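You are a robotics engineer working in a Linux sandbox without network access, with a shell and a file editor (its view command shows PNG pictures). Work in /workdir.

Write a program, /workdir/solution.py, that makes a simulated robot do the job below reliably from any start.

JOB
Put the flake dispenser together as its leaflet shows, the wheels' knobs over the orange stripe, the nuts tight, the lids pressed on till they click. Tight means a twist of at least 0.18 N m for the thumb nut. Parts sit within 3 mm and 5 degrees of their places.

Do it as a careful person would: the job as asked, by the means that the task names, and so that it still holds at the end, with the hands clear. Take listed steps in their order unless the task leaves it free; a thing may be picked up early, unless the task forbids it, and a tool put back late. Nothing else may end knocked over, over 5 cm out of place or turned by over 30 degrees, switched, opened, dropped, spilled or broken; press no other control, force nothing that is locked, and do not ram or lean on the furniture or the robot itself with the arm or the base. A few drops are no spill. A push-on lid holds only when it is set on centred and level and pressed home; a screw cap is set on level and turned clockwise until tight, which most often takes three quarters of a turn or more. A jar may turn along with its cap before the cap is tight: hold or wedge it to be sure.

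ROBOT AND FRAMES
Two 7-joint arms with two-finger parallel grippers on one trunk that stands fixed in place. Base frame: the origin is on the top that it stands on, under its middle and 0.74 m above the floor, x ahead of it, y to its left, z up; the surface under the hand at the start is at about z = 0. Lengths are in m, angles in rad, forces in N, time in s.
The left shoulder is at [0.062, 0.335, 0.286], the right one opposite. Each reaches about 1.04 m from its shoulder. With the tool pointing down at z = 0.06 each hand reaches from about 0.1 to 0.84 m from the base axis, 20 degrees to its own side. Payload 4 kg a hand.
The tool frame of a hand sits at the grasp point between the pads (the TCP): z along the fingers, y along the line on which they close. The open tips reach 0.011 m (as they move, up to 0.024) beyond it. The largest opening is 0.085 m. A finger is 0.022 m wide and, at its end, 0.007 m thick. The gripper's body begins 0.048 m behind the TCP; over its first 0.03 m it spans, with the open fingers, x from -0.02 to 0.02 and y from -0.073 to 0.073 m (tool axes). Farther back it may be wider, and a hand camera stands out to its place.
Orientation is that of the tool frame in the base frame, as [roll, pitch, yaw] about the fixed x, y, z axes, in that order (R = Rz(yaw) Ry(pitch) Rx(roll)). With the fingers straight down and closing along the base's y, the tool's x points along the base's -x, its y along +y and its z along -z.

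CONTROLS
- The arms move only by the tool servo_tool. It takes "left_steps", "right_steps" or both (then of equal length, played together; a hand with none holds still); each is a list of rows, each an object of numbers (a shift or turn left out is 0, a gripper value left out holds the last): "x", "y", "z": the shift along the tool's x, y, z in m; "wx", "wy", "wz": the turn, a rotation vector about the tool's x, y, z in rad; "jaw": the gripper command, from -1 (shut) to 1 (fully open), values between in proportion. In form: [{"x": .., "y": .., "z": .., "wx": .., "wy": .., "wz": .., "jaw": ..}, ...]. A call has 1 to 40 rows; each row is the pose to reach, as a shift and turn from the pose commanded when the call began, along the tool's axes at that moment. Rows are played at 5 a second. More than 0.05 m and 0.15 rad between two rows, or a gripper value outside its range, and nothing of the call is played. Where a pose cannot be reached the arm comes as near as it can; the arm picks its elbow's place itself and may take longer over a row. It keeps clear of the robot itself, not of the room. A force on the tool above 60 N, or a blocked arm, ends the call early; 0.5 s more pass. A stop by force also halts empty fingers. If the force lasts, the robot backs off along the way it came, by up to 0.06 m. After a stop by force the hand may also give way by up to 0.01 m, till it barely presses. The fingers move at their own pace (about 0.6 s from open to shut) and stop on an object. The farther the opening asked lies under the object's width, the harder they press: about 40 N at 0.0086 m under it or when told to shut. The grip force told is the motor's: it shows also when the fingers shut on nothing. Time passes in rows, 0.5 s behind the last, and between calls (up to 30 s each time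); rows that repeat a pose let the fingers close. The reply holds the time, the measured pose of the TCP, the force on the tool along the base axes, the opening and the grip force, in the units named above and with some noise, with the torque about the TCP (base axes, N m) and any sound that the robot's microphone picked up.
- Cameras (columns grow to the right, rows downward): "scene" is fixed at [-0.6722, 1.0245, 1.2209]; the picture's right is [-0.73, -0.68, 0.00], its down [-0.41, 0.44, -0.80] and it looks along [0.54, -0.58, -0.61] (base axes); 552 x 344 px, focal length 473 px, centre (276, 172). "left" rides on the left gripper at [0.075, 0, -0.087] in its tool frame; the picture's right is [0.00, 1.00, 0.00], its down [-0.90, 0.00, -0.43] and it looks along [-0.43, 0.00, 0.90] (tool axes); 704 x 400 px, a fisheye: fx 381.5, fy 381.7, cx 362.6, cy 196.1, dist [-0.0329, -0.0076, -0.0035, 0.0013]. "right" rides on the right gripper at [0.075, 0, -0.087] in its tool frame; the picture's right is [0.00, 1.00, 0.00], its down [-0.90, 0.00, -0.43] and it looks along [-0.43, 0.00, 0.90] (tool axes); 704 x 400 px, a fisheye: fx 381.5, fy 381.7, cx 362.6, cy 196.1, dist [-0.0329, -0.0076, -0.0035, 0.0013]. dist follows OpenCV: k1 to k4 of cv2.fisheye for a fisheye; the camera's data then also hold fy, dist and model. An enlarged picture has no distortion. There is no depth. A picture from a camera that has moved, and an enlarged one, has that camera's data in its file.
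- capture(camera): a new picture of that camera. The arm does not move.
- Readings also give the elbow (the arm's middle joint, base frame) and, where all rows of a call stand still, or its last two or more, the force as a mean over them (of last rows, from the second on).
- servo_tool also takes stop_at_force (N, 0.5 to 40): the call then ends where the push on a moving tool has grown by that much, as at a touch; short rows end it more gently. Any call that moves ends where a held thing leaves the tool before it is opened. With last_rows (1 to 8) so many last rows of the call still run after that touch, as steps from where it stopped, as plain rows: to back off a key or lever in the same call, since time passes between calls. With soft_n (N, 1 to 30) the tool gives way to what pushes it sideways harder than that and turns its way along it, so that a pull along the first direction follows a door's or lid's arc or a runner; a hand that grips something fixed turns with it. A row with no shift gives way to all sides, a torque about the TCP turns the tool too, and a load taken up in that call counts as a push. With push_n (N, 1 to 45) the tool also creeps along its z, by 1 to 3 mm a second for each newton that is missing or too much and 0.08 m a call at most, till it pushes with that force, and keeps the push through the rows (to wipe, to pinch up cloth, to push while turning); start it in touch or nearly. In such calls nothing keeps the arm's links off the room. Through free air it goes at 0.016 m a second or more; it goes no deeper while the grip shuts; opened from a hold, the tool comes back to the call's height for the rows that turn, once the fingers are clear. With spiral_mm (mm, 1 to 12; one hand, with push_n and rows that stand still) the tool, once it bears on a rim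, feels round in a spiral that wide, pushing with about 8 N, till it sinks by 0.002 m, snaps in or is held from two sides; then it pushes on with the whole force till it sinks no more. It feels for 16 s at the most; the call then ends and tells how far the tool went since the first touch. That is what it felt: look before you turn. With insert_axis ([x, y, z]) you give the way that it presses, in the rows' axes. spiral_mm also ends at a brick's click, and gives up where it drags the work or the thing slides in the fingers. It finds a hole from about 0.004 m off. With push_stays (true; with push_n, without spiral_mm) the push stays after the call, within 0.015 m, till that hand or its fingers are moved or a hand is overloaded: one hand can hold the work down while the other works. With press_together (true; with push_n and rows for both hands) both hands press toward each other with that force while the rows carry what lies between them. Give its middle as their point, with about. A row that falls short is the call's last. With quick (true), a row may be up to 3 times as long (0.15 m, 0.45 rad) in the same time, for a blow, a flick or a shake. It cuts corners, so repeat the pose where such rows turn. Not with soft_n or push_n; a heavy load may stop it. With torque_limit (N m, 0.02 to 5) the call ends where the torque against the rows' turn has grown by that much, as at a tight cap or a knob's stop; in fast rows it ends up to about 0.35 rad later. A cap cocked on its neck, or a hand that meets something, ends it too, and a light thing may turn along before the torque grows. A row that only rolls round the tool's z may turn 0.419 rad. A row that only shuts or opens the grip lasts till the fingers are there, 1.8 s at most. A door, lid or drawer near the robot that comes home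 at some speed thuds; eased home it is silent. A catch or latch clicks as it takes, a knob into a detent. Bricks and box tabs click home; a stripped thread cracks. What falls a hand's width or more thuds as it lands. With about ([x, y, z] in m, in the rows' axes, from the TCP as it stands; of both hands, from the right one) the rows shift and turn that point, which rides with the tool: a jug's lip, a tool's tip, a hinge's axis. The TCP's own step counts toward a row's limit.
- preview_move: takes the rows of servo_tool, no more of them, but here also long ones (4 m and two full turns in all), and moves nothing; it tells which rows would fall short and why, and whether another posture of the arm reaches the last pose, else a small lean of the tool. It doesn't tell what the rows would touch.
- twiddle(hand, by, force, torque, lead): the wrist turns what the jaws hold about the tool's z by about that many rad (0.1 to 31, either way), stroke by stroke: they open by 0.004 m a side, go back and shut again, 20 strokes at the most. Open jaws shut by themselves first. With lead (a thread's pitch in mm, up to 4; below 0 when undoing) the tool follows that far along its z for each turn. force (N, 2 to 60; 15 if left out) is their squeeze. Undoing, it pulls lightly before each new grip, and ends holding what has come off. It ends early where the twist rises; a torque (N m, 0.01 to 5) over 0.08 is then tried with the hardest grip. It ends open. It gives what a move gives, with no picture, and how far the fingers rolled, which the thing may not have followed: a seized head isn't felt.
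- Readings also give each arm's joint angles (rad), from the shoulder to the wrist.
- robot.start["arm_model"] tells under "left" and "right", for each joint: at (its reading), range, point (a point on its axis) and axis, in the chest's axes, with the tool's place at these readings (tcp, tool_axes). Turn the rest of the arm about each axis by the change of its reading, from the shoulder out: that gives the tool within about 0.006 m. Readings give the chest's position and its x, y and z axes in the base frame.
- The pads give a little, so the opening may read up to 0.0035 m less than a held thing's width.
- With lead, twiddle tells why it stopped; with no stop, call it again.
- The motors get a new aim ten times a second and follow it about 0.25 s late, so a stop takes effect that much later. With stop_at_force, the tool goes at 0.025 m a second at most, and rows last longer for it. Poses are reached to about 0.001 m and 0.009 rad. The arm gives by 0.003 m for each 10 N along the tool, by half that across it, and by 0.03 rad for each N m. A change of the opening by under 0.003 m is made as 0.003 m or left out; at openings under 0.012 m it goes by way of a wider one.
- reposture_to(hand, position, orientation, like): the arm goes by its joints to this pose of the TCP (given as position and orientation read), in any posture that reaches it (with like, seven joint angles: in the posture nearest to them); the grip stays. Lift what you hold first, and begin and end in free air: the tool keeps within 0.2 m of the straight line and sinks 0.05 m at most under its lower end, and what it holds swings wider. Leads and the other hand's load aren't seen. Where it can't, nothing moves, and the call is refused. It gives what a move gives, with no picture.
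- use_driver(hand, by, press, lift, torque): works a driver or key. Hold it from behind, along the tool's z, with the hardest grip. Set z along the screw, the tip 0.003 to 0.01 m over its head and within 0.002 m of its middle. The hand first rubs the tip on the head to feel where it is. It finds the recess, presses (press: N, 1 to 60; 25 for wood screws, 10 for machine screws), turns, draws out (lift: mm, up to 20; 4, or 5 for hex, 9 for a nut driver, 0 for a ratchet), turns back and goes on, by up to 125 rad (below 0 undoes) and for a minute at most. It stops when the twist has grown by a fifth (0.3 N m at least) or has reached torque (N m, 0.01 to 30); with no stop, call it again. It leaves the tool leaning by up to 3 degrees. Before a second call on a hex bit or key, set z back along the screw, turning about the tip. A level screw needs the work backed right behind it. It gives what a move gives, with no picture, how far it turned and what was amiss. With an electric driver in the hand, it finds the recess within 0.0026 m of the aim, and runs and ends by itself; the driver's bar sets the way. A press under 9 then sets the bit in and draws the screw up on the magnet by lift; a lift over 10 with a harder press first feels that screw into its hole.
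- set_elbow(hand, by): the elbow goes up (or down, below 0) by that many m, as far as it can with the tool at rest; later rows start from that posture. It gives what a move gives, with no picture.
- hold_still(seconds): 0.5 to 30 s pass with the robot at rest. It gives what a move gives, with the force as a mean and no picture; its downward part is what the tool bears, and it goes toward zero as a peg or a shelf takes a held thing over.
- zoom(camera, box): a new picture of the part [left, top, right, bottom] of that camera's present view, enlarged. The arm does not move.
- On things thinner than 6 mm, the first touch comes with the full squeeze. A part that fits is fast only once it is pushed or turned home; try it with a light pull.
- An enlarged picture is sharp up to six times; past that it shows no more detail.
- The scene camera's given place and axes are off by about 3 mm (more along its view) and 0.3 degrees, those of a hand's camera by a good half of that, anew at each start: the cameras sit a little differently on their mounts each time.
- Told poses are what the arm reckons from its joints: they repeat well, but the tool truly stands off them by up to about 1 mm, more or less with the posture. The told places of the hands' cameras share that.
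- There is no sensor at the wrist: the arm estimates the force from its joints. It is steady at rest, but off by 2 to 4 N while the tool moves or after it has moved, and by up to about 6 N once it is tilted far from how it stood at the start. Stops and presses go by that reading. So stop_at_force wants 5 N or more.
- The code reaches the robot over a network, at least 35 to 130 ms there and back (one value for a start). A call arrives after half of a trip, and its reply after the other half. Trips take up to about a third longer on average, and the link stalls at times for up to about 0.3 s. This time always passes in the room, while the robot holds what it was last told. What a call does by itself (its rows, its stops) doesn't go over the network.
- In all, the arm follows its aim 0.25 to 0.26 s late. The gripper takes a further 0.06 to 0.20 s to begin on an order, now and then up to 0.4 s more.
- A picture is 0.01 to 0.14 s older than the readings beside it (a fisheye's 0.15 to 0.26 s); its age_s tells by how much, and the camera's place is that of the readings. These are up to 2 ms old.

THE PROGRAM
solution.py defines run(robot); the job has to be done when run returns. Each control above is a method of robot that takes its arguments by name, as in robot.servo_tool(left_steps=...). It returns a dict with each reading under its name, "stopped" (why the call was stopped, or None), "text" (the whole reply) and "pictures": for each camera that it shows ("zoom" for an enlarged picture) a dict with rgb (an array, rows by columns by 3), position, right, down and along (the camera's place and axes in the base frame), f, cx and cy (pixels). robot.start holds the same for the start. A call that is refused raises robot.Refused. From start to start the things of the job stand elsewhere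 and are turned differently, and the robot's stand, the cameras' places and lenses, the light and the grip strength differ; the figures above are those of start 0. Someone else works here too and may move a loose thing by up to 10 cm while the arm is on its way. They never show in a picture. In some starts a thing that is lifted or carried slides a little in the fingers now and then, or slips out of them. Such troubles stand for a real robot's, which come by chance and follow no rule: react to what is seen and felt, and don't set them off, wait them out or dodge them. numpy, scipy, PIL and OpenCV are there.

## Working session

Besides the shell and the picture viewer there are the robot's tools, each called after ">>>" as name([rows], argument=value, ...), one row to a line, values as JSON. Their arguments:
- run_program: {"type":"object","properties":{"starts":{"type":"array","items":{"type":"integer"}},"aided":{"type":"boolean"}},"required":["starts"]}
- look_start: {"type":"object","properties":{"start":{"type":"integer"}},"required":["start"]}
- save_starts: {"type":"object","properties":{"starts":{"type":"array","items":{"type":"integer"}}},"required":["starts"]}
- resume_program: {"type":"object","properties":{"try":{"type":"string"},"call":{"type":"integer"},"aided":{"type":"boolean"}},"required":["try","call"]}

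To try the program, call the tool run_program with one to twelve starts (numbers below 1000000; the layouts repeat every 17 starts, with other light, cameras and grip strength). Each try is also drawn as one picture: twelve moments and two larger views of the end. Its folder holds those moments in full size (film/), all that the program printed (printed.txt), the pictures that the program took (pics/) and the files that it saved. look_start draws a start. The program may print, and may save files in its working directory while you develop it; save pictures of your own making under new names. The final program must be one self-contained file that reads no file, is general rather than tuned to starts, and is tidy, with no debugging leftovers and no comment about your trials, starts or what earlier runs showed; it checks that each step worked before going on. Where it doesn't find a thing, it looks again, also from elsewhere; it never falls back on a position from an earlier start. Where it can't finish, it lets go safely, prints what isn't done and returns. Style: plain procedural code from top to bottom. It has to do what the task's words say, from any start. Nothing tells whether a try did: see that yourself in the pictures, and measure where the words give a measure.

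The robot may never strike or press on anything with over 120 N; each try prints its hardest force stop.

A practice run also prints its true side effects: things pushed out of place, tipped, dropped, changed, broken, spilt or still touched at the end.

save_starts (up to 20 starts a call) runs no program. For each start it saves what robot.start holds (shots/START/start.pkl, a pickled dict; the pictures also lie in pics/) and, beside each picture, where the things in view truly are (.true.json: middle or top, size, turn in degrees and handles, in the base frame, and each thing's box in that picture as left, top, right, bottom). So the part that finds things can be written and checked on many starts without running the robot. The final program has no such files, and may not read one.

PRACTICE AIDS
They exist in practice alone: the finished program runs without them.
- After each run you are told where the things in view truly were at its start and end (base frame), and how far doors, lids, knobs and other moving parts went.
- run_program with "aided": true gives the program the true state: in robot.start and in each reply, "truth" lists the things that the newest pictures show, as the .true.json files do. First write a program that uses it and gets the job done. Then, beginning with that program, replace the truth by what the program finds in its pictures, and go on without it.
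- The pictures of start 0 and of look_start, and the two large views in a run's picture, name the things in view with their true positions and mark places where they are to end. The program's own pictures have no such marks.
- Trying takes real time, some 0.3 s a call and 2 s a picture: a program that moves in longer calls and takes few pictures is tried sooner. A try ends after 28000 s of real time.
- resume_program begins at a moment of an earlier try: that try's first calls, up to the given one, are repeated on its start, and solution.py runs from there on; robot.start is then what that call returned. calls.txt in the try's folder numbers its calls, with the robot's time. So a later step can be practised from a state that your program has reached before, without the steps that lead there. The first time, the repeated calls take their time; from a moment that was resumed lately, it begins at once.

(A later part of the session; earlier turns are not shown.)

```bash
cd /workdir && cat src/30_vision.py
```

```text
# ---------------------------------------------------------------- fitting models to pictures

# How each colour differs from its surroundings, in brightness and in redness.
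CONTRAST = np.zeros((10, 2))
CONTRAST[[HAZE, WOOD, WHITE, BLACK, TEAL, ORANGE]] = [1, 0], [0.3, 1], [1, 0], [-1, 0], [0, -1], [0, 1]
# For the edges of each colour: the contrast at which one is half seen, and how much one counts.
FAINT = np.array([0.08, 0.04, 0.05, 0.08, 0.08] + 5 * [0.12])
WEIGHT = np.array([0.4, 0.25] + 8 * [1.0])
TAPS = np.linspace(-1, 1, 27)


def tones(rgb):
    """Log brightness and redness (below zero for teal) of every pixel."""
    rgb = rgb.astype(np.float32)
    total = rgb.sum(2) + 30
    return np.dstack([np.log(total), (2 * rgb[..., 0] - rgb[..., 1] - rgb[..., 2]) / total])


def camera_pose(picture):
    pose = np.eye(4)
    pose[:3] = np.column_stack([picture[key] for key in ("right", "down", "along", "position")])
    pose[:3, :3] = Rotation.from_matrix(pose[:3, :3]).as_matrix()
    return pose


def make_view(picture, screens):
    """A pinhole picture with its camera's pose; screens are (model, pose) pairs in the way."""
    told = camera_pose(picture)
    layers = [cv2.GaussianBlur(tones(picture["rgb"]), (0, 0), 0.7)]
    for _ in range(3):
        layers.append(cv2.pyrDown(layers[-1]))
    usual = np.clip(np.median(layers[3], axis=(0, 1)), (0, -0.1), (9, 0.1)).astype(np.float32)
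    return Record(told=told, camera=told, focal=picture["f"], layers=layers, screens=screens, usual=usual,
                  centre=np.array([picture["cx"], picture["cy"]]) - 0.5, size=np.array(picture["rgb"].shape[1::-1]))


def unscreened(view, kept=0):
    """The view without its screens, but for the first so many."""
    return Record(**{**vars(view), "screens": view.screens[:kept]})


def project(view, points):
    local = (points - view.camera[:3, 3]) @ view.camera[:3, :3]
    return local[..., :2] / np.maximum(local[..., 2:], 1e-3) * view.focal + view.centre


def in_sight(view, points, screens=()):
    """Which points lie in the picture with nothing in front of them."""
    pixels = project(view, points)
    seen = ((pixels > 4) & (pixels < view.size - 5)).all(1)
    for shape, pose in [*view.screens, *screens]:
        back = inverse(pose)
        eye = carry(back, view.camera[:3, 3])
        seen[seen] = first_hit(shape.solids, eye, carry(back, points[seen]) - eye) > 0.995
    return seen


def outline(shape, eye):
    """The edges seen from eye, all in the model's frame.

    Gives the points, their directions, their normals across the line of sight and their
    colours. On the silhouette the normals point outward, and clear material has the colour HAZE;
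    other edges have the colour CLEAR or HOLE.
    """
    points, directions, owners = [shape.points], [shape.directions], [shape.owners]
    for owner, solid in enumerate(shape.solids):
        toward = eye[:2] - solid[:2]
        if solid[6] and solid[7] != HOLE and np.hypot(*toward) > 1.5 * solid[3]:
            for side in (-1, 1):
                angle = np.arctan2(toward[1], toward[0]) + side * np.arccos(solid[3] / np.hypot(*toward))
                line = np.outer(spread(solid[5], shape.spacing), Z) + [np.cos(angle), np.sin(angle), 0]
                points.append(solid[:3] + line * solid[3:6])
                directions.append(np.tile(Z, (len(line), 1)))
                owners.append(np.full(len(line), owner))
    points, directions, owners = np.vstack(points), np.vstack(directions), np.concatenate(owners)
    rays = points - eye
    normals = np.cross(directions, unit(rays))
    seen = first_hit(shape.solids, eye, rays) > 1 - 0.3 * MM / np.linalg.norm(rays, axis=1)
    seen &= np.linalg.norm(normals, axis=1) > 0.3
    points, directions, owners, rays = points[seen], directions[seen], owners[seen], rays[seen]
    normals = unit(normals[seen])
    colours = shape.solids[owners, 7].astype(int)
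    clear = colours == CLEAR
    free = np.zeros((2, len(rays)), bool)
    for row, beside in zip(free, (rays + 0.1 * MM * normals, rays - 0.1 * MM * normals)):
        row[~clear] = np.isinf(first_hit(shape.solids, eye, beside[~clear]))
        if clear.any():
            row[clear] = np.isinf(first_hit(shape.solids, eye, beside[clear], passing=HOLE))
    normals[free[1]] *= -1
    rim = free[0] != free[1]
    first = np.where(np.abs(directions[:, 2:]) > 0.5, X, Z)
    slant = np.abs((normals * first).sum(1))
    rounding = shape.bevel * (slant + np.sqrt(np.abs(1 - slant ** 2)) - 1) * rim
    colours = np.where(clear, np.where(rim, HAZE, CLEAR), np.where(rim, colours, HOLE))
    return Record(points=points - rounding[:, None] * normals, directions=directions, normals=normals,
                  colours=colours, owners=owners)


def find_edges(shape, pose, view, reach, screens=()):
    """Looks for edges in the picture within reach of each edge of the model.

    Gives, for each edge point, the offsets along its normal and the strengths (0 to 1) of the
    picture's edges there; None if hardly any of the model is in sight.
    """
    eye = carry(inverse(pose), view.camera[:3, 3])
    edges = outline(shape, eye)
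    seen = in_sight(view, carry(pose, edges.points), screens)
    if seen.sum() < 12:
        return None
    points, normals, colours = edges.points[seen], edges.normals[seen], edges.colours[seen]
    pixel = np.median(np.linalg.norm(points - eye, axis=1)) / view.focal
    reach = max(reach, 4 * pixel)
    pitch = reach * (TAPS[1] - TAPS[0])
    level = int(np.clip(np.round(np.log2(1.3 * pitch / pixel)), 0, 3))
    across = points[:, None] + reach * TAPS[:, None] * normals[:, None]
    profile = 0
    for along in (-0.3, -0.1, 0.1, 0.3):
        places = across + along * min(shape.spacing, 4 * MM) * edges.directions[seen][:, None]
        pixels = (project(view, carry(pose, places)) / 2 ** level).astype(np.float32)
        profile = profile + cv2.remap(view.layers[level], pixels, None, cv2.INTER_CUBIC,
                                      borderMode=cv2.BORDER_REPLICATE) / 4
    drop = (profile[:, :-2] - profile[:, 2:]) * 1.5 * pixel * 2 ** level / pitch
    size = np.linalg.norm(drop, axis=2)
    expected = CONTRAST[colours]
    telling = expected.any(1)
    size[telling] = np.maximum((drop * expected[:, None]).sum(2), 0.2 * size)[telling]
    before, peak, after = size[:, :-2], size[:, 1:-1], size[:, 2:]
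    fine = np.clip(0.5 * (after - before) / np.maximum(2 * peak - before - after, 1e-9), -0.5, 0.5)
    strength = ((peak > before) & (peak >= after)) * peak ** 2 / (peak ** 2 + FAINT[colours, None] ** 2)
    return Record(points=points, normals=normals, colours=colours, owners=edges.owners[seen], pixel=pixel,
                  offsets=reach * TAPS[2:-2] + fine * pitch, strength=strength,
                  pull=strength * np.sqrt(peak / (peak.max(1, keepdims=True) + 1e-9)), weight=WEIGHT[colours])


def solve_edges(finds, slopes, widths, drift, freedom):
    """The step of the unknowns that lays most model edges on picture edges.

    slopes tell how the edge points move with the unknowns; widths are the shrinking
    tolerances; drift is how far the unknowns already are from their guess, and freedom how far
    they are expected to be at most.
    """
    offsets, pull = np.vstack([f.offsets for f in finds]), np.vstack([f.pull for f in finds])
    weight = np.concatenate([f.weight for f in finds])
    grain = np.concatenate([np.full(len(f.points), 0.6 * f.pixel) for f in finds])
    slopes = np.vstack(slopes)
    stiffness = 1 / np.asarray(freedom) ** 2
    step = np.zeros(len(stiffness))
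    for width in widths:
        width = np.hypot(width, grain)
        miss = offsets - (slopes @ step)[:, None]
        belief = pull * np.exp(-0.5 * (miss / width[:, None]) ** 2)
        belief *= (0.2 * weight / width ** 2 / (belief.sum(1) + 0.2))[:, None]
        system = slopes.T @ (slopes * belief.sum(1)[:, None]) + np.diag(stiffness)
        step += np.linalg.solve(system, slopes.T @ (belief * miss).sum(1) - stiffness * (drift + step))
    return step


def edge_slopes(find, frame):
    """How edge points move along their normals as the model shifts and turns in some frame.

    frame is the model's pose in that frame.
    """
    normals = find.normals @ frame[:3, :3].T
    return np.hstack([normals, np.cross(carry(frame, find.points), normals)])


def freedom(shifts, turns):
    """Six tolerances from mm and degrees; each may be one number or three."""
    return np.r_[np.ones(3) * shifts * MM, np.ones(3) * turns * DEG]


def agreement(finds):
    """The share of the models' edges that the pictures show where they should be."""
    total = hits = 0
    for find in finds:
        width = np.hypot(0.5 * MM, 0.9 * find.pixel)
        hits += find.weight @ (find.strength * np.exp(-0.5 * (find.offsets / width) ** 2)).max(1)
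        total += find.weight.sum()
    return hits / (total + 3)


def fit(pieces, guess, views, loose, reach=6 * MM, screens=()):
    """Refines the pose of a rigid group of (model, pose in the group) pieces.

    Gives the pose and how well the pictures agree with it.
    """
    pose = guess
    while True:
        placed = [(shape, pose @ place) for shape, place in pieces]
        finds, slopes = [], []
        for view, (index, (shape, place)) in product(views, enumerate(pieces)):
            others = [*screens, *placed[:index], *placed[index + 1:]]
            find = find_edges(shape, pose @ place, view, max(reach, 1.5 * MM), others)
            if find:
                finds.append(find)
                slopes.append(edge_slopes(find, place))
        if not finds or reach < 0.7 * MM:
            return pose, agreement(finds)
        widths = reach * np.geomspace(0.5, 0.2, 8)
        pose = nudged(pose, solve_edges(finds, slopes, widths, step_between(guess, pose), loose))
        reach /= 2
```

```bash
cd /workdir && cat src/35_search.py src/60_looking.py
```

```text
# ---------------------------------------------------------------- searching pictures for things

VOXEL = 3 * MM
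HEADINGS = 8
TELLING_COLOURS = (WOOD, WHITE, BLACK, TEAL, ORANGE)


def colour_shares(tone, usual):
    """How much each tone looks like each of the telling colours, from 0 to 1."""
    light, red = tone[..., 0] - usual[0], tone[..., 1] - usual[1]
    teal, orange = np.clip((-red - 0.12) / 0.12, 0, 1), np.clip((red - 0.38) / 0.15, 0, 1)
    plain = 1 - teal - orange
    return np.stack([np.clip((red - 0.1) / 0.1, 0, 1) * plain, np.clip((light - 0.1) / 0.25, 0, 1) * plain,
                     np.clip((0.15 - light) / 0.4, 0, 1) * plain, teal, orange], -1)


def overhead_clues(view):
    """Edges by heading and colours of a view, redrawn as if the camera looked straight down.

    Gives the layers, the last of which marks what is in sight, and their focal length.
    """
    eye, focal = view.camera[:3, 3], 130
    slants = (np.arange(-450, 450, dtype=np.float32) + 0.5) / (3 * focal)
    ground = eye + eye[2] * np.dstack([*np.meshgrid(slants, slants, indexing="ij"), -np.ones((900, 900))])
    level = int(np.clip(np.log2(view.focal / (3 * focal)), 0, 3))
    tone = cv2.remap(view.layers[level], (project(view, ground) / 2 ** level).astype(np.float32), None,
                     cv2.INTER_LINEAR, borderMode=cv2.BORDER_REPLICATE)
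    seen = in_sight(view, ground[4::9, 4::9].reshape(-1, 3)).reshape(100, 100)
    seen = np.kron(ndimage.binary_erosion(seen), np.ones((3, 3), np.float32))
    along_x, along_y = (cv2.Sobel(tone, cv2.CV_32F, *order, scale=0.375) for order in ((0, 1), (1, 0)))
    energy = (along_x ** 2 + along_y ** 2).sum(2)
    doubled = np.arctan2(2 * (along_x * along_y).sum(2), (along_x ** 2 - along_y ** 2).sum(2))
    strength = energy / (energy + 0.01) * (energy > 0.4 * cv2.dilate(energy, np.ones((3, 3))))
    layers = []
    for heading in range(HEADINGS):
        response = strength * np.clip(3 * np.cos(doubled - 2 * np.pi * heading / HEADINGS) - 1.6, 0, 1)
        layers.append(cv2.dilate(response, np.ones((3, 3))))
    layers += list(np.moveaxis(colour_shares(tone, view.usual), 2, 0))
    layers = [cv2.resize(layer, (300, 300), interpolation=cv2.INTER_AREA) * seen for layer in layers]
    return np.dstack([*layers, seen]), focal


def clue_volume(views, low, high):
    """For each voxel of a box, the mean of the clues that the views show there, from 0 to 255."""
    low = np.asarray(low, float)
    xs, ys, zs = (np.arange(low[axis], high[axis], VOXEL) for axis in range(3))
    maps = [(view.camera[:3, 3], *overhead_clues(view)) for view in views]
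    clues = np.zeros((HEADINGS + len(TELLING_COLOURS), len(zs), len(xs), len(ys)), np.uint8)
    for level, z in enumerate(zs):
        total = np.zeros((len(xs), len(ys), len(clues) + 1), np.float32)
        for eye, layers, focal in maps:
            rows, columns = ((places - at) * focal / max(eye[2] - z, 0.01) + len(layers) / 2
                             for places, at in zip((xs, ys), eye))
            (top, bottom), (left, right) = (np.searchsorted(line, (0, len(layers))) for line in (rows, columns))
            total[top:bottom, left:right] += layers[rows[top:bottom].astype(int)][:, columns[left:right].astype(int)]
        clues[:, level] = np.moveaxis(255 * total[..., :-1] / (total[..., -1:] + 0.3), 2, 0)
    return Record(low=low, clues=clues)


def coloured_patches(shape, eye, first=WOOD):
    """Points of a model that are seen from eye and their colours, for the colours from this first one on."""
    targets = shape.skin[::max(1, len(shape.skin) // 150)]
    rays = 0.85 * targets + 0.15 * shape.middle - eye
    depth = first_hit(shape.solids, eye, rays)
    points = eye + (rays * np.minimum(depth, 9)[:, None])[np.isfinite(depth)]
    opaque = shape.solids[shape.solids[:, 7] > CLEAR]
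    colours = opaque[np.abs(distances(opaque, points)).argmin(1), 7].astype(int)
    return points[colours >= first], colours[colours >= first]


def evenly(count, most):
    return np.unique(np.linspace(0, count - 1, min(count, most)).round().astype(int))


def propose(volume, kind, up, heights, most):
    """The likeliest poses, with their scores, of a thing whose direction up points upward.

    heights bounds where its lowest point may be.
    """
    shape, tipped = SHAPES[kind], standing_on(up)
    edges = outline(shape, shape.middle + 0.5 * up)
    level = np.flatnonzero((np.abs(edges.directions @ up) < 0.45) & (edges.colours != CLEAR))
    inner = edges.colours[level] == HOLE
    chosen = np.r_[level[~inner][evenly((~inner).sum(), 36)], level[inner][evenly(inner.sum(), 12)]]
    patches, colours = coloured_patches(shape, shape.middle + 0.5 * up)
    tinted = [index for colour in set(colours) if kind != "hopper"
              for index in np.flatnonzero(colours == colour)[evenly((colours == colour).sum(), 20)]]
    points = np.vstack([edges.points[chosen], patches[tinted]]) - shape.middle
    below = -((shape.skin - shape.middle) @ up).min()
    _, levels, rows, columns = volume.clues.shape
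    rises = np.round(points @ up / VOXEL).astype(int)
    first, last = np.round((np.array(heights) + below - volume.low[2]) / VOXEL).astype(int)
    first, last = max(first, 0), min(last + 1, levels)
    margin = int(np.linalg.norm(carry(tipped, points)[:, :2], axis=1).max() / VOXEL) + 2
    clues = np.pad(volume.clues, ((0, 0), (0, 0), (margin, margin), (margin, margin)))
    folds = KINDS[kind].folds if abs(up[2]) == 1 else 1
    yaws = np.linspace(0, 2 * np.pi / max(folds, 1), int(3 * margin / folds) if folds else 1, endpoint=False)
    if kind == "leaflet":
        yaws = np.arange(-115, -64, 1.5) * DEG
    best = np.zeros((last - first, rows, columns), np.uint16)
    best_yaw = np.zeros(best.shape, np.float32)
    for yaw in yaws:
        facing = turn(Z * yaw) @ tipped
        across = carry(facing, edges.directions[chosen])
        headings = np.round(np.arctan2(across[:, 0], -across[:, 1]) * HEADINGS / np.pi).astype(int) % HEADINGS
        channels = np.r_[headings, HEADINGS + colours[tinted] - WOOD].astype(int)
        cells = np.round(carry(facing, points)[:, :2] / VOXEL).astype(int) + margin
        total = np.zeros_like(best)
        for channel, rise, (row, column) in zip(channels, rises, cells):
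            if first + rise >= 0 and last + rise <= levels:
                total += clues[channel, first + rise:last + rise, row:row + rows, column:column + columns]
        np.putmask(best_yaw, total > best, yaw)
        np.maximum(best, total, out=best)
    flat, found = best.max(0), []
    for _ in range(most):
        row, column = np.unravel_index(flat.argmax(), flat.shape)
        height = best[:, row, column].argmax()
        place = shift(*volume.low + VOXEL * np.array([row, column, first + height]))
        pose = place @ turn(Z * best_yaw[height, row, column]) @ tipped @ shift(*-shape.middle)
        found.append((flat[row, column] / 255 / len(points), pose))
        flat[max(row - 5, 0):row + 6, max(column - 5, 0):column + 6] = 0
    return found


def tints_at(view, points):
    columns, rows = project(view, points).round().astype(int).T
    return colour_shares(view.layers[0][rows, columns], view.usual)


def colour_agreement(shape, pose, views, screens):
    """The share of a model's coloured surface that has that colour in the pictures, and of a plain one that is plain."""
    shares = [0.5]
    for view in views:
        points, colours = coloured_patches(shape, carry(inverse(pose), view.camera[:3, 3]), METAL)
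        points = carry(pose, points)
        seen = in_sight(view, points, screens) & ((colours > WHITE) | (colours <= WHITE).all())
        tints, colours = tints_at(view, points[seen]), colours[seen]
        shares += list(np.where(colours > WHITE, tints[np.arange(len(tints)), colours - WOOD], 1 - tints[:, 3:].sum(1)))
    return np.mean(shares) if len(shares) > 1 and CLEAR not in shape.solids[:, 7] else 1.0


def wood_agreement(shape, pose, views, screens):
    """The share of a board's wooden holders of which the pictures show something."""
    shares = []
    for solid in shape.solids[shape.solids[:, 7] == WOOD]:
        points = carry(pose, solid[:3] + solid[3:6] * np.array(list(product((-0.9, 0, 0.9), (-0.9, 0, 0.9), (0, 1)))))
        tints = [tints_at(view, points[in_sight(view, points, screens)])[:, 0] for view in views]
        shares.append(np.sort(np.concatenate([[0], *tints]))[-6:].mean())
    return np.mean(shares)


def share_in_sight(kind, pose, view, screens=()):
    skin = SHAPES[kind].skin
    return in_sight(view, carry(pose, skin[evenly(len(skin), 30)]), screens).mean()


def best_views(kind, pose, views, most=4):
    """The views that show most of a thing, and most closely."""
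    worth = [share_in_sight(kind, pose, view) ** 2 / gap(view.camera, pose)[0] for view in views]
    return [views[index] for index in np.argsort(worth)[::-1][:most] if worth[index] > 0.3 * max(worth)]


def match(kind, guess, views, loose, reach, screens=()):
    """Fits a thing to the views, with its freedom along the room's axes. Gives its pose and a score from 0 to 1."""
    shape, place = SHAPES[kind], shift(*guess[:3, 3])
    facing = inverse(place) @ guess
    place, score = fit([(shape, facing)], place, views, loose, reach, screens)
    colouring = wood_agreement if "board" in kind else colour_agreement
    return place @ facing, score * (0.3 + 0.7 * colouring(shape, place @ facing, views, screens))


def levelled(kind, pose):
    """The nearest pose in which a thing lies flat."""
    ups = np.vstack([carry(same, np.array(KINDS[kind].ups)) for same in symmetries(kind)])
    return pose @ inverse(standing_on(pose[2, :3], onto=ups[np.argmax(ups @ pose[2, :3])]))


def lies_flat(kind, pose):
    return gap(pose, levelled(kind, pose))[1] < 0.1 * DEG


def misfit(kind, pose, screens):
    """By how much a thing is inside something, afloat, or tilted away from anything to lean on."""
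    skin = carry(pose, SHAPES[kind].skin)
    spaces = [skin[:, 2].min() - world.table, 1]
    for shape, place in screens:
        apart, holes = distances(shape.solids, carry(inverse(place), skin)), shape.solids[:, 7] == HOLE
        spaces += list(np.maximum(apart[:, ~holes], -apart[:, holes].min(1, initial=1, keepdims=True)).min(0))
    return max(-min(spaces), sorted(spaces)[0 if lies_flat(kind, pose) else 1])


def likelihood(kind, pose, score, screens):
    """A fit's score, less something where the thing is tilted, upside down or not properly supported."""
    if kind in FURNISHINGS:
        return score
    upside_down = pose[2, 2] < -0.5 and not KINDS[kind].flips
    doubt = np.interp(misfit(kind, pose, screens) / MM, (1.5, 6.5), (0, 0.15))
    return score - doubt - 0.04 * (not lies_flat(kind, pose)) - 0.03 * upside_down


def settle(kind, guess, views, reach=7 * MM, screens=()):
    """Fits a thing that lies about: flat, unless the views or its neighbours show it tilted.

    Gives its pose and score.
    """
    views, flat = best_views(kind, guess, views), freedom(8, [0.01, 0.01, 15])
    if kind in FURNISHINGS:
        return match(kind, guess, views, freedom(8, 1) if kind == "leaflet" else flat, reach, screens)
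    pose, score = match(kind, guess, views, freedom(8, 15), reach, screens)
    if not KINDS[kind].folds:
        pose = pose @ turn(Z * np.arctan2(pose[2, 1], pose[2, 0]))
    fits, tilt = [(pose, score)], gap(pose, levelled(kind, pose))[1]
    if score > 0.25 and tilt < 25 * DEG:
        fits += [match(kind, levelled(kind, start), views, flat, near, screens)
                 for start, near in [(pose, 3 * MM), (guess, reach)][:1 + (tilt > 3 * DEG)]]
    return max(fits, key=lambda found: likelihood(kind, *found, screens))


def settle_closely(kind, guess, views, screens):
    """Settles a thing from several tilts and heights and keeps the likeliest, as some look much the same."""
    views, middle = best_views(kind, guess, views), shift(*carry(guess, SHAPES[kind].middle))
    tilts = [tilt * DEG * carry(turn(Z * heading * DEG), X)
             for tilt in (20, 45)[:1 + (kind == "nut")] for heading in range(0, 360, 60)]
    starts = [middle @ turn(tilt) @ inverse(middle) @ guess for tilt in tilts]
    starts += [raised(guess, rise * MM) for rise in (0, -4, 4)]
    fits = [match(kind, start, views, freedom(8, 15), 5 * MM, screens) for start in starts]
    fits.sort(key=lambda found: -found[1])
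    fits = [settle(kind, start, views, 3 * MM, screens) for start in [pose for pose, _ in fits[:2]] + starts[-3:]]
    return max(fits, key=lambda found: likelihood(kind, *found, screens))


# ---------------------------------------------------------------- knowing where the things are

# From where the left camera surveys the table: x, y, z, and the hand's yaw and lean in degrees.
SURVEY = [(0.27, 0.52, 0.41, 90, 20), (0.27, 0.32, 0.41, 90, 20), (0.27, 0.12, 0.41, 90, 20),
          (0.20, 0.02, 0.39, 30, 5), (0.33, 0.12, 0.36, 100, 5), (0.45, -0.02, 0.38, 185, 5),
          (0.45, 0.12, 0.41, 90, 20), (0.45, 0.32, 0.41, 90, 20), (0.45, 0.52, 0.41, 90, 20)]
TABLE_CORNERS = (0.05, -0.68), (0.72, 0.68)
# The scores from which a fit counts as a sighting, and as a sure one.
SEEN, SURE = 0.3, 0.45


def assembly():
    """The base and the parts that are built in."""
    return things_of("base") + [thing for thing in world.things if thing.seat is not None]


def loose_parts(*kinds):
    return [thing for thing in world.things
            if thing.seat is None and thing.kind in (kinds or KINDS) and thing.kind not in FURNISHINGS]


def forget(*things):
    world.things = [thing for thing in world.things if thing not in things]


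def give_up(thing):
    """Forgets a thing that is not where it was thought to be."""
    world.empty_spots.append((thing.kind, thing.pose))
    forget(thing)


def missing(kind):
    return KINDS[kind].count - len(things_of(kind)) - sum(arm.held == kind for arm in rig.arms.values())


def screens_near(point, *spared):
    """The things that may hide something at this point from a camera above."""
    return [(SHAPES[thing.kind], thing.pose) for thing in world.things
            if thing not in spared and np.linalg.norm(thing.pose[:2, 3] - point[:2]) < SHAPES[thing.kind].radius + 0.1]


def camera_slopes(view):
    """How a view's camera shifts and turns with its correction and with the zeros of the first six joints."""
    back = inverse(forward(view.hand, view.angles)) @ view.told
    moved = [forward(view.hand, view.angles + 0.001 * joint) @ back for joint in np.eye(7)[:6]]
    return np.column_stack([np.eye(6), *[step_between(view.told, camera) / 0.001 for camera in moved]])


def calibrate(views):
    """Corrects the cameras' mounts and the joints' zeros by the fingers, the base and the boards in the views."""
    marks = [thing for thing in world.things if thing.kind in ("base", "hopper board", "pillar board")]
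    guesses, pads = [thing.pose for thing in marks], open_pads()
    loose = np.r_[np.tile(np.r_[freedom(3, 0.2), [0.0005] * 6], 2), np.tile(freedom(20, [0.05, 0.05, 5]), len(marks))]
    drift = np.zeros((4 + len(marks), 6))
    for reach in np.array([10, 7, 5, 3.5, 2.5, 1.5, 1]) * MM:
        finds, slopes = [], []
        for view in views:
            arm, own, by_camera = rig.arms[view.hand], 2 * HANDS.index(view.hand), camera_slopes(view)
            fingers = (pads, view.camera @ inverse(arm.mount @ arm.correction), unscreened(view))
            for index, sight in enumerate([fingers, *[(SHAPES[thing.kind], thing.pose, view) for thing in marks]]):
                find = find_edges(*sight, reach)
                if find:
                    slope = np.zeros((len(find.points), *drift.shape))
                    by_arm = -edge_slopes(find, inverse(view.camera) @ sight[1]) @ by_camera
                    slope[:, own] = by_arm[:, :6]
                    if sight is not fingers:
                        slope[:, own + 1], slope[:, 3 + index] = by_arm[:, 6:], edge_slopes(find, np.eye(4))
                    finds.append(find)
                    slopes.append(slope.reshape(len(slope), -1))
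        drift += solve_edges(finds, slopes, reach * np.geomspace(0.5, 0.2, 8), drift.ravel(), loose).reshape(-1, 6)
        for hand, step, zeros in zip(HANDS, drift[::2], drift[1::2]):
            rig.arms[hand].correction, rig.arms[hand].zeros = nudged(np.eye(4), step), np.r_[zeros, 0]
            rig.arms[hand].aim = tool_pose(hand)
        for thing, guess, step in zip(marks, guesses, drift[4:]):
            thing.pose = nudged(guess, step)
        for view in views:
            place_camera(view)
    world.table = np.median([thing.pose[2, 3] for thing in marks] or [0])


def can_rest(kind, pose):
    """Whether a thing at this pose would lie on something, and not inside anything."""
    skin, cores = carry(pose, SHAPES[kind].skin), carry(pose, SHAPES[kind].solids[:, :3])
    spaces = [skin[:, 2].min() - world.table]
    if distances(robot_stand().solids, cores * [1, 1, 0]).min() < 5 * MM:
        return False
    for thing in world.things:
        solids, back = SHAPES[thing.kind].solids, inverse(thing.pose)
        holder = (thing.kind in (*FURNISHINGS, "catcher") or thing.seat is not None) \
            and kind not in (*FURNISHINGS, thing.kind)
        if not holder and distances(solids, carry(back, cores)).min() < 0:
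            return False
        spaces.append(clearance(solids, carry(back, skin)).min())
    return abs(min(spaces)) < (6.5 if kind not in FURNISHINGS else 25) * MM


def explain(volume, thing):
    """Wipes the clues that a known thing accounts for, unless other things may lie on it."""
    if thing.kind not in ("base", "hopper board", "pillar board") and thing.seat is None:
        cells = np.round((skin_of(thing) - volume.low) / VOXEL).astype(np.int32)
        ground = np.zeros(volume.clues.shape[2:], np.uint8)
        cv2.fillConvexPoly(ground, cv2.convexHull(cells[:, 1::-1]), 1)
        volume.clues[:, :, ground > 0] = 0


def credit(kind, pose, score):
    """A fit's likelihood, less something for each time that such a thing was sought there in vain."""
    in_vain = sum(kind == sought and gap(pose, spot)[0] < 0.04 for sought, spot in world.empty_spots)
    return likelihood(kind, pose, score, screens_near(pose[:3, 3])) - 0.08 * in_vain


def search(views, corners, kinds, heights, leaning=False, least=SEEN):
    """Adds the missing things of these kinds that the views show between two corners of the table.

    heights bounds how far above the table they may rest, and least is the credit that they need.
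    """
    heights = world.table + np.array(heights)
    volume = clue_volume(views, [*corners[0], heights[0] - VOXEL], [*corners[1], heights[1] + 0.13])
    for thing in world.things:
        explain(volume, thing)
    for kind in filter(missing, kinds):
        most = 2 if kind in FURNISHINGS else missing(kind) + 3
        guesses = [guess for up in KINDS[kind].ups for _, guess in propose(volume, kind, up, heights, most)]
        if "board" in kind:
            guesses = [guess @ turn(Z * quarter * 90 * DEG) for guess in guesses for quarter in range(4)]
        elif leaning and kind not in FURNISHINGS:
            others = [found for up in leaning_ups(kind) for found in propose(volume, kind, up, heights, most)]
            guesses += [guess for _, guess in sorted(others, key=lambda found: -found[0])[:15]]
        fits = [settle(kind, guess, views, screens=screens_near(guess[:3, 3])) for guess in guesses]
        fits.sort(key=lambda found: -found[1])
        if kind in ("nut", "hopper") or leaning and kind not in FURNISHINGS:
            fits[:most] = [settle_closely(kind, pose, views, screens_near(pose[:3, 3])) for pose, _ in fits[:most]]
        for worth, pose in sorted([(credit(kind, *found), found[0]) for found in fits], key=lambda rated: -rated[0]):
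            if missing(kind) and worth > least and len(best_views(kind, pose, views)) > 1 and can_rest(kind, pose):
                world.things.append(Thing(kind, pose))
                explain(volume, world.things[-1])


def survey():
    """Views of the whole table."""
    views = []
    for hand, (x, y, z, yaw, lean) in product(HANDS, SURVEY):
        side = rig.arms[hand].side
        if travel(hand, viewpoint(hand, (x, side * y, z), side * yaw * DEG, lean * DEG)):
            views.append(photograph(hand))
    return views


def take_stock(views):
    """Finds the furnishings, calibrates the cameras by them, and finds the parts."""
    search(views, TABLE_CORNERS, FURNISHINGS, (-0.02, 0.01))
    calibrate(views)
    search(views, TABLE_CORNERS, KINDS, (-MM, 24 * MM))


def look_round(point, radius, height, hand=None):
    """Views from three sides of what lies round a point, if possible with this hand's camera."""
    tours = []
    for each, yaw in product(HANDS, np.arange(12) * 30 * DEG):
        facing = shift(*point) @ turn(Z * yaw)
        poses = np.array([viewpoint(each, carry(facing, height * np.array(eye)), yaw, lean * DEG)
                          for *eye, lean in ((0.05, 0.33, 1, 18), (-0.42, 0, 0.95, 0), (0.05, -0.33, 1, 18))])
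        angles = posture(each, poses)
        if slack(each, angles).min() > 1:
            effort = np.linalg.norm(angles[1] - posture(each, rig.arms[each].aim)) + abs(angles[1, 6])
            tours.append((effort + 5 * (each != hand) + 4 * np.sum(bad_luck(each, poses)), each, poses))
    for _, each, poses in sorted(tours, key=lambda tour: tour[0]):
        scene = obstacles(each)
        if all(space_for(each, pose, scene) > 12 * MM for pose in poses):
            around = point + radius * np.array([X, Y, -X, -Y])
            return [photograph(each, around) for pose in poses if travel(each, pose)]
    return look_round(point, radius, height + 0.04, hand) if point[2] + height < 0.45 else []


def review(views, *spared):
    """Updates the loose parts and boards that the views show. Gives the parts that are gone, now forgotten."""
    gone = []
    for thing in things_of("hopper board") + things_of("pillar board") + loose_parts():
        screens = screens_near(thing.pose[:3, 3], thing)
        showing = [view for view in views if share_in_sight(thing.kind, thing.pose, view, screens) > 0.5]
        if len(showing) > 1 and thing not in spared:
            pose, score = settle(thing.kind, thing.pose, showing, 5 * MM, screens)
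            if score > SURE:
                thing.pose = pose
            elif thing.kind not in FURNISHINGS:
                gone.append(thing)
    forget(*gone)
    return gone


def find_near(point):
    """Looks for the missing things round a point of the table."""
    views = look_round(np.r_[point[:2], world.table], 0.2, 0.38)
    review(views)
    near = [skin_of(thing)[:, 2].max() for thing in world.things
            if thing.kind != "leaflet" and np.linalg.norm(thing.pose[:2, 3] - point[:2]) < 0.15]
    if views and any(map(missing, KINDS)):
        heights = -MM, max(near + [0.02]) - world.table
        search(views, (point[:2] - 0.18, point[:2] + 0.18), KINDS, heights, leaning=True, least=SURE)


def find_anywhere():
    """Looks over the whole table again."""
    views = survey()
    review(views)
    search(views, TABLE_CORNERS, KINDS, (-MM, 24 * MM), leaning=True)


def shift_assembly(parts, change):
    for part in parts:
        part.pose = change @ part.pose


def track_assembly(views):
    """Refines where the dispenser stands. Tells whether the views show it about where it was."""
    parts = assembly()
    before = parts[0].pose
    pieces = [(SHAPES[part.kind], inverse(before) @ part.pose) for part in parts]
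    pose, score = fit(pieces, before, views, freedom([4, 4, 0.02], [0.005, 0.005, 2]))
    if score > SEEN:
        shift_assembly(parts, pose @ inverse(before))
    return score > SEEN


def find_assembly():
    """Finds the dispenser after it has been moved. Tells whether it did."""
    base, *parts = assembly()
    views = look_round(base.pose[:3, 3], 0.2, 0.4)
    forget(base, *parts)
    search(views, (base.pose[:2, 3] - 0.28, base.pose[:2, 3] + 0.28), ["base"], (-MM, MM))
    found = things_of("base")
    forget(*found)
    world.things += [base, *parts]
    if found:
        shift_assembly([base, *parts], found[0].pose @ inverse(base.pose))
    return track_assembly(views)
```

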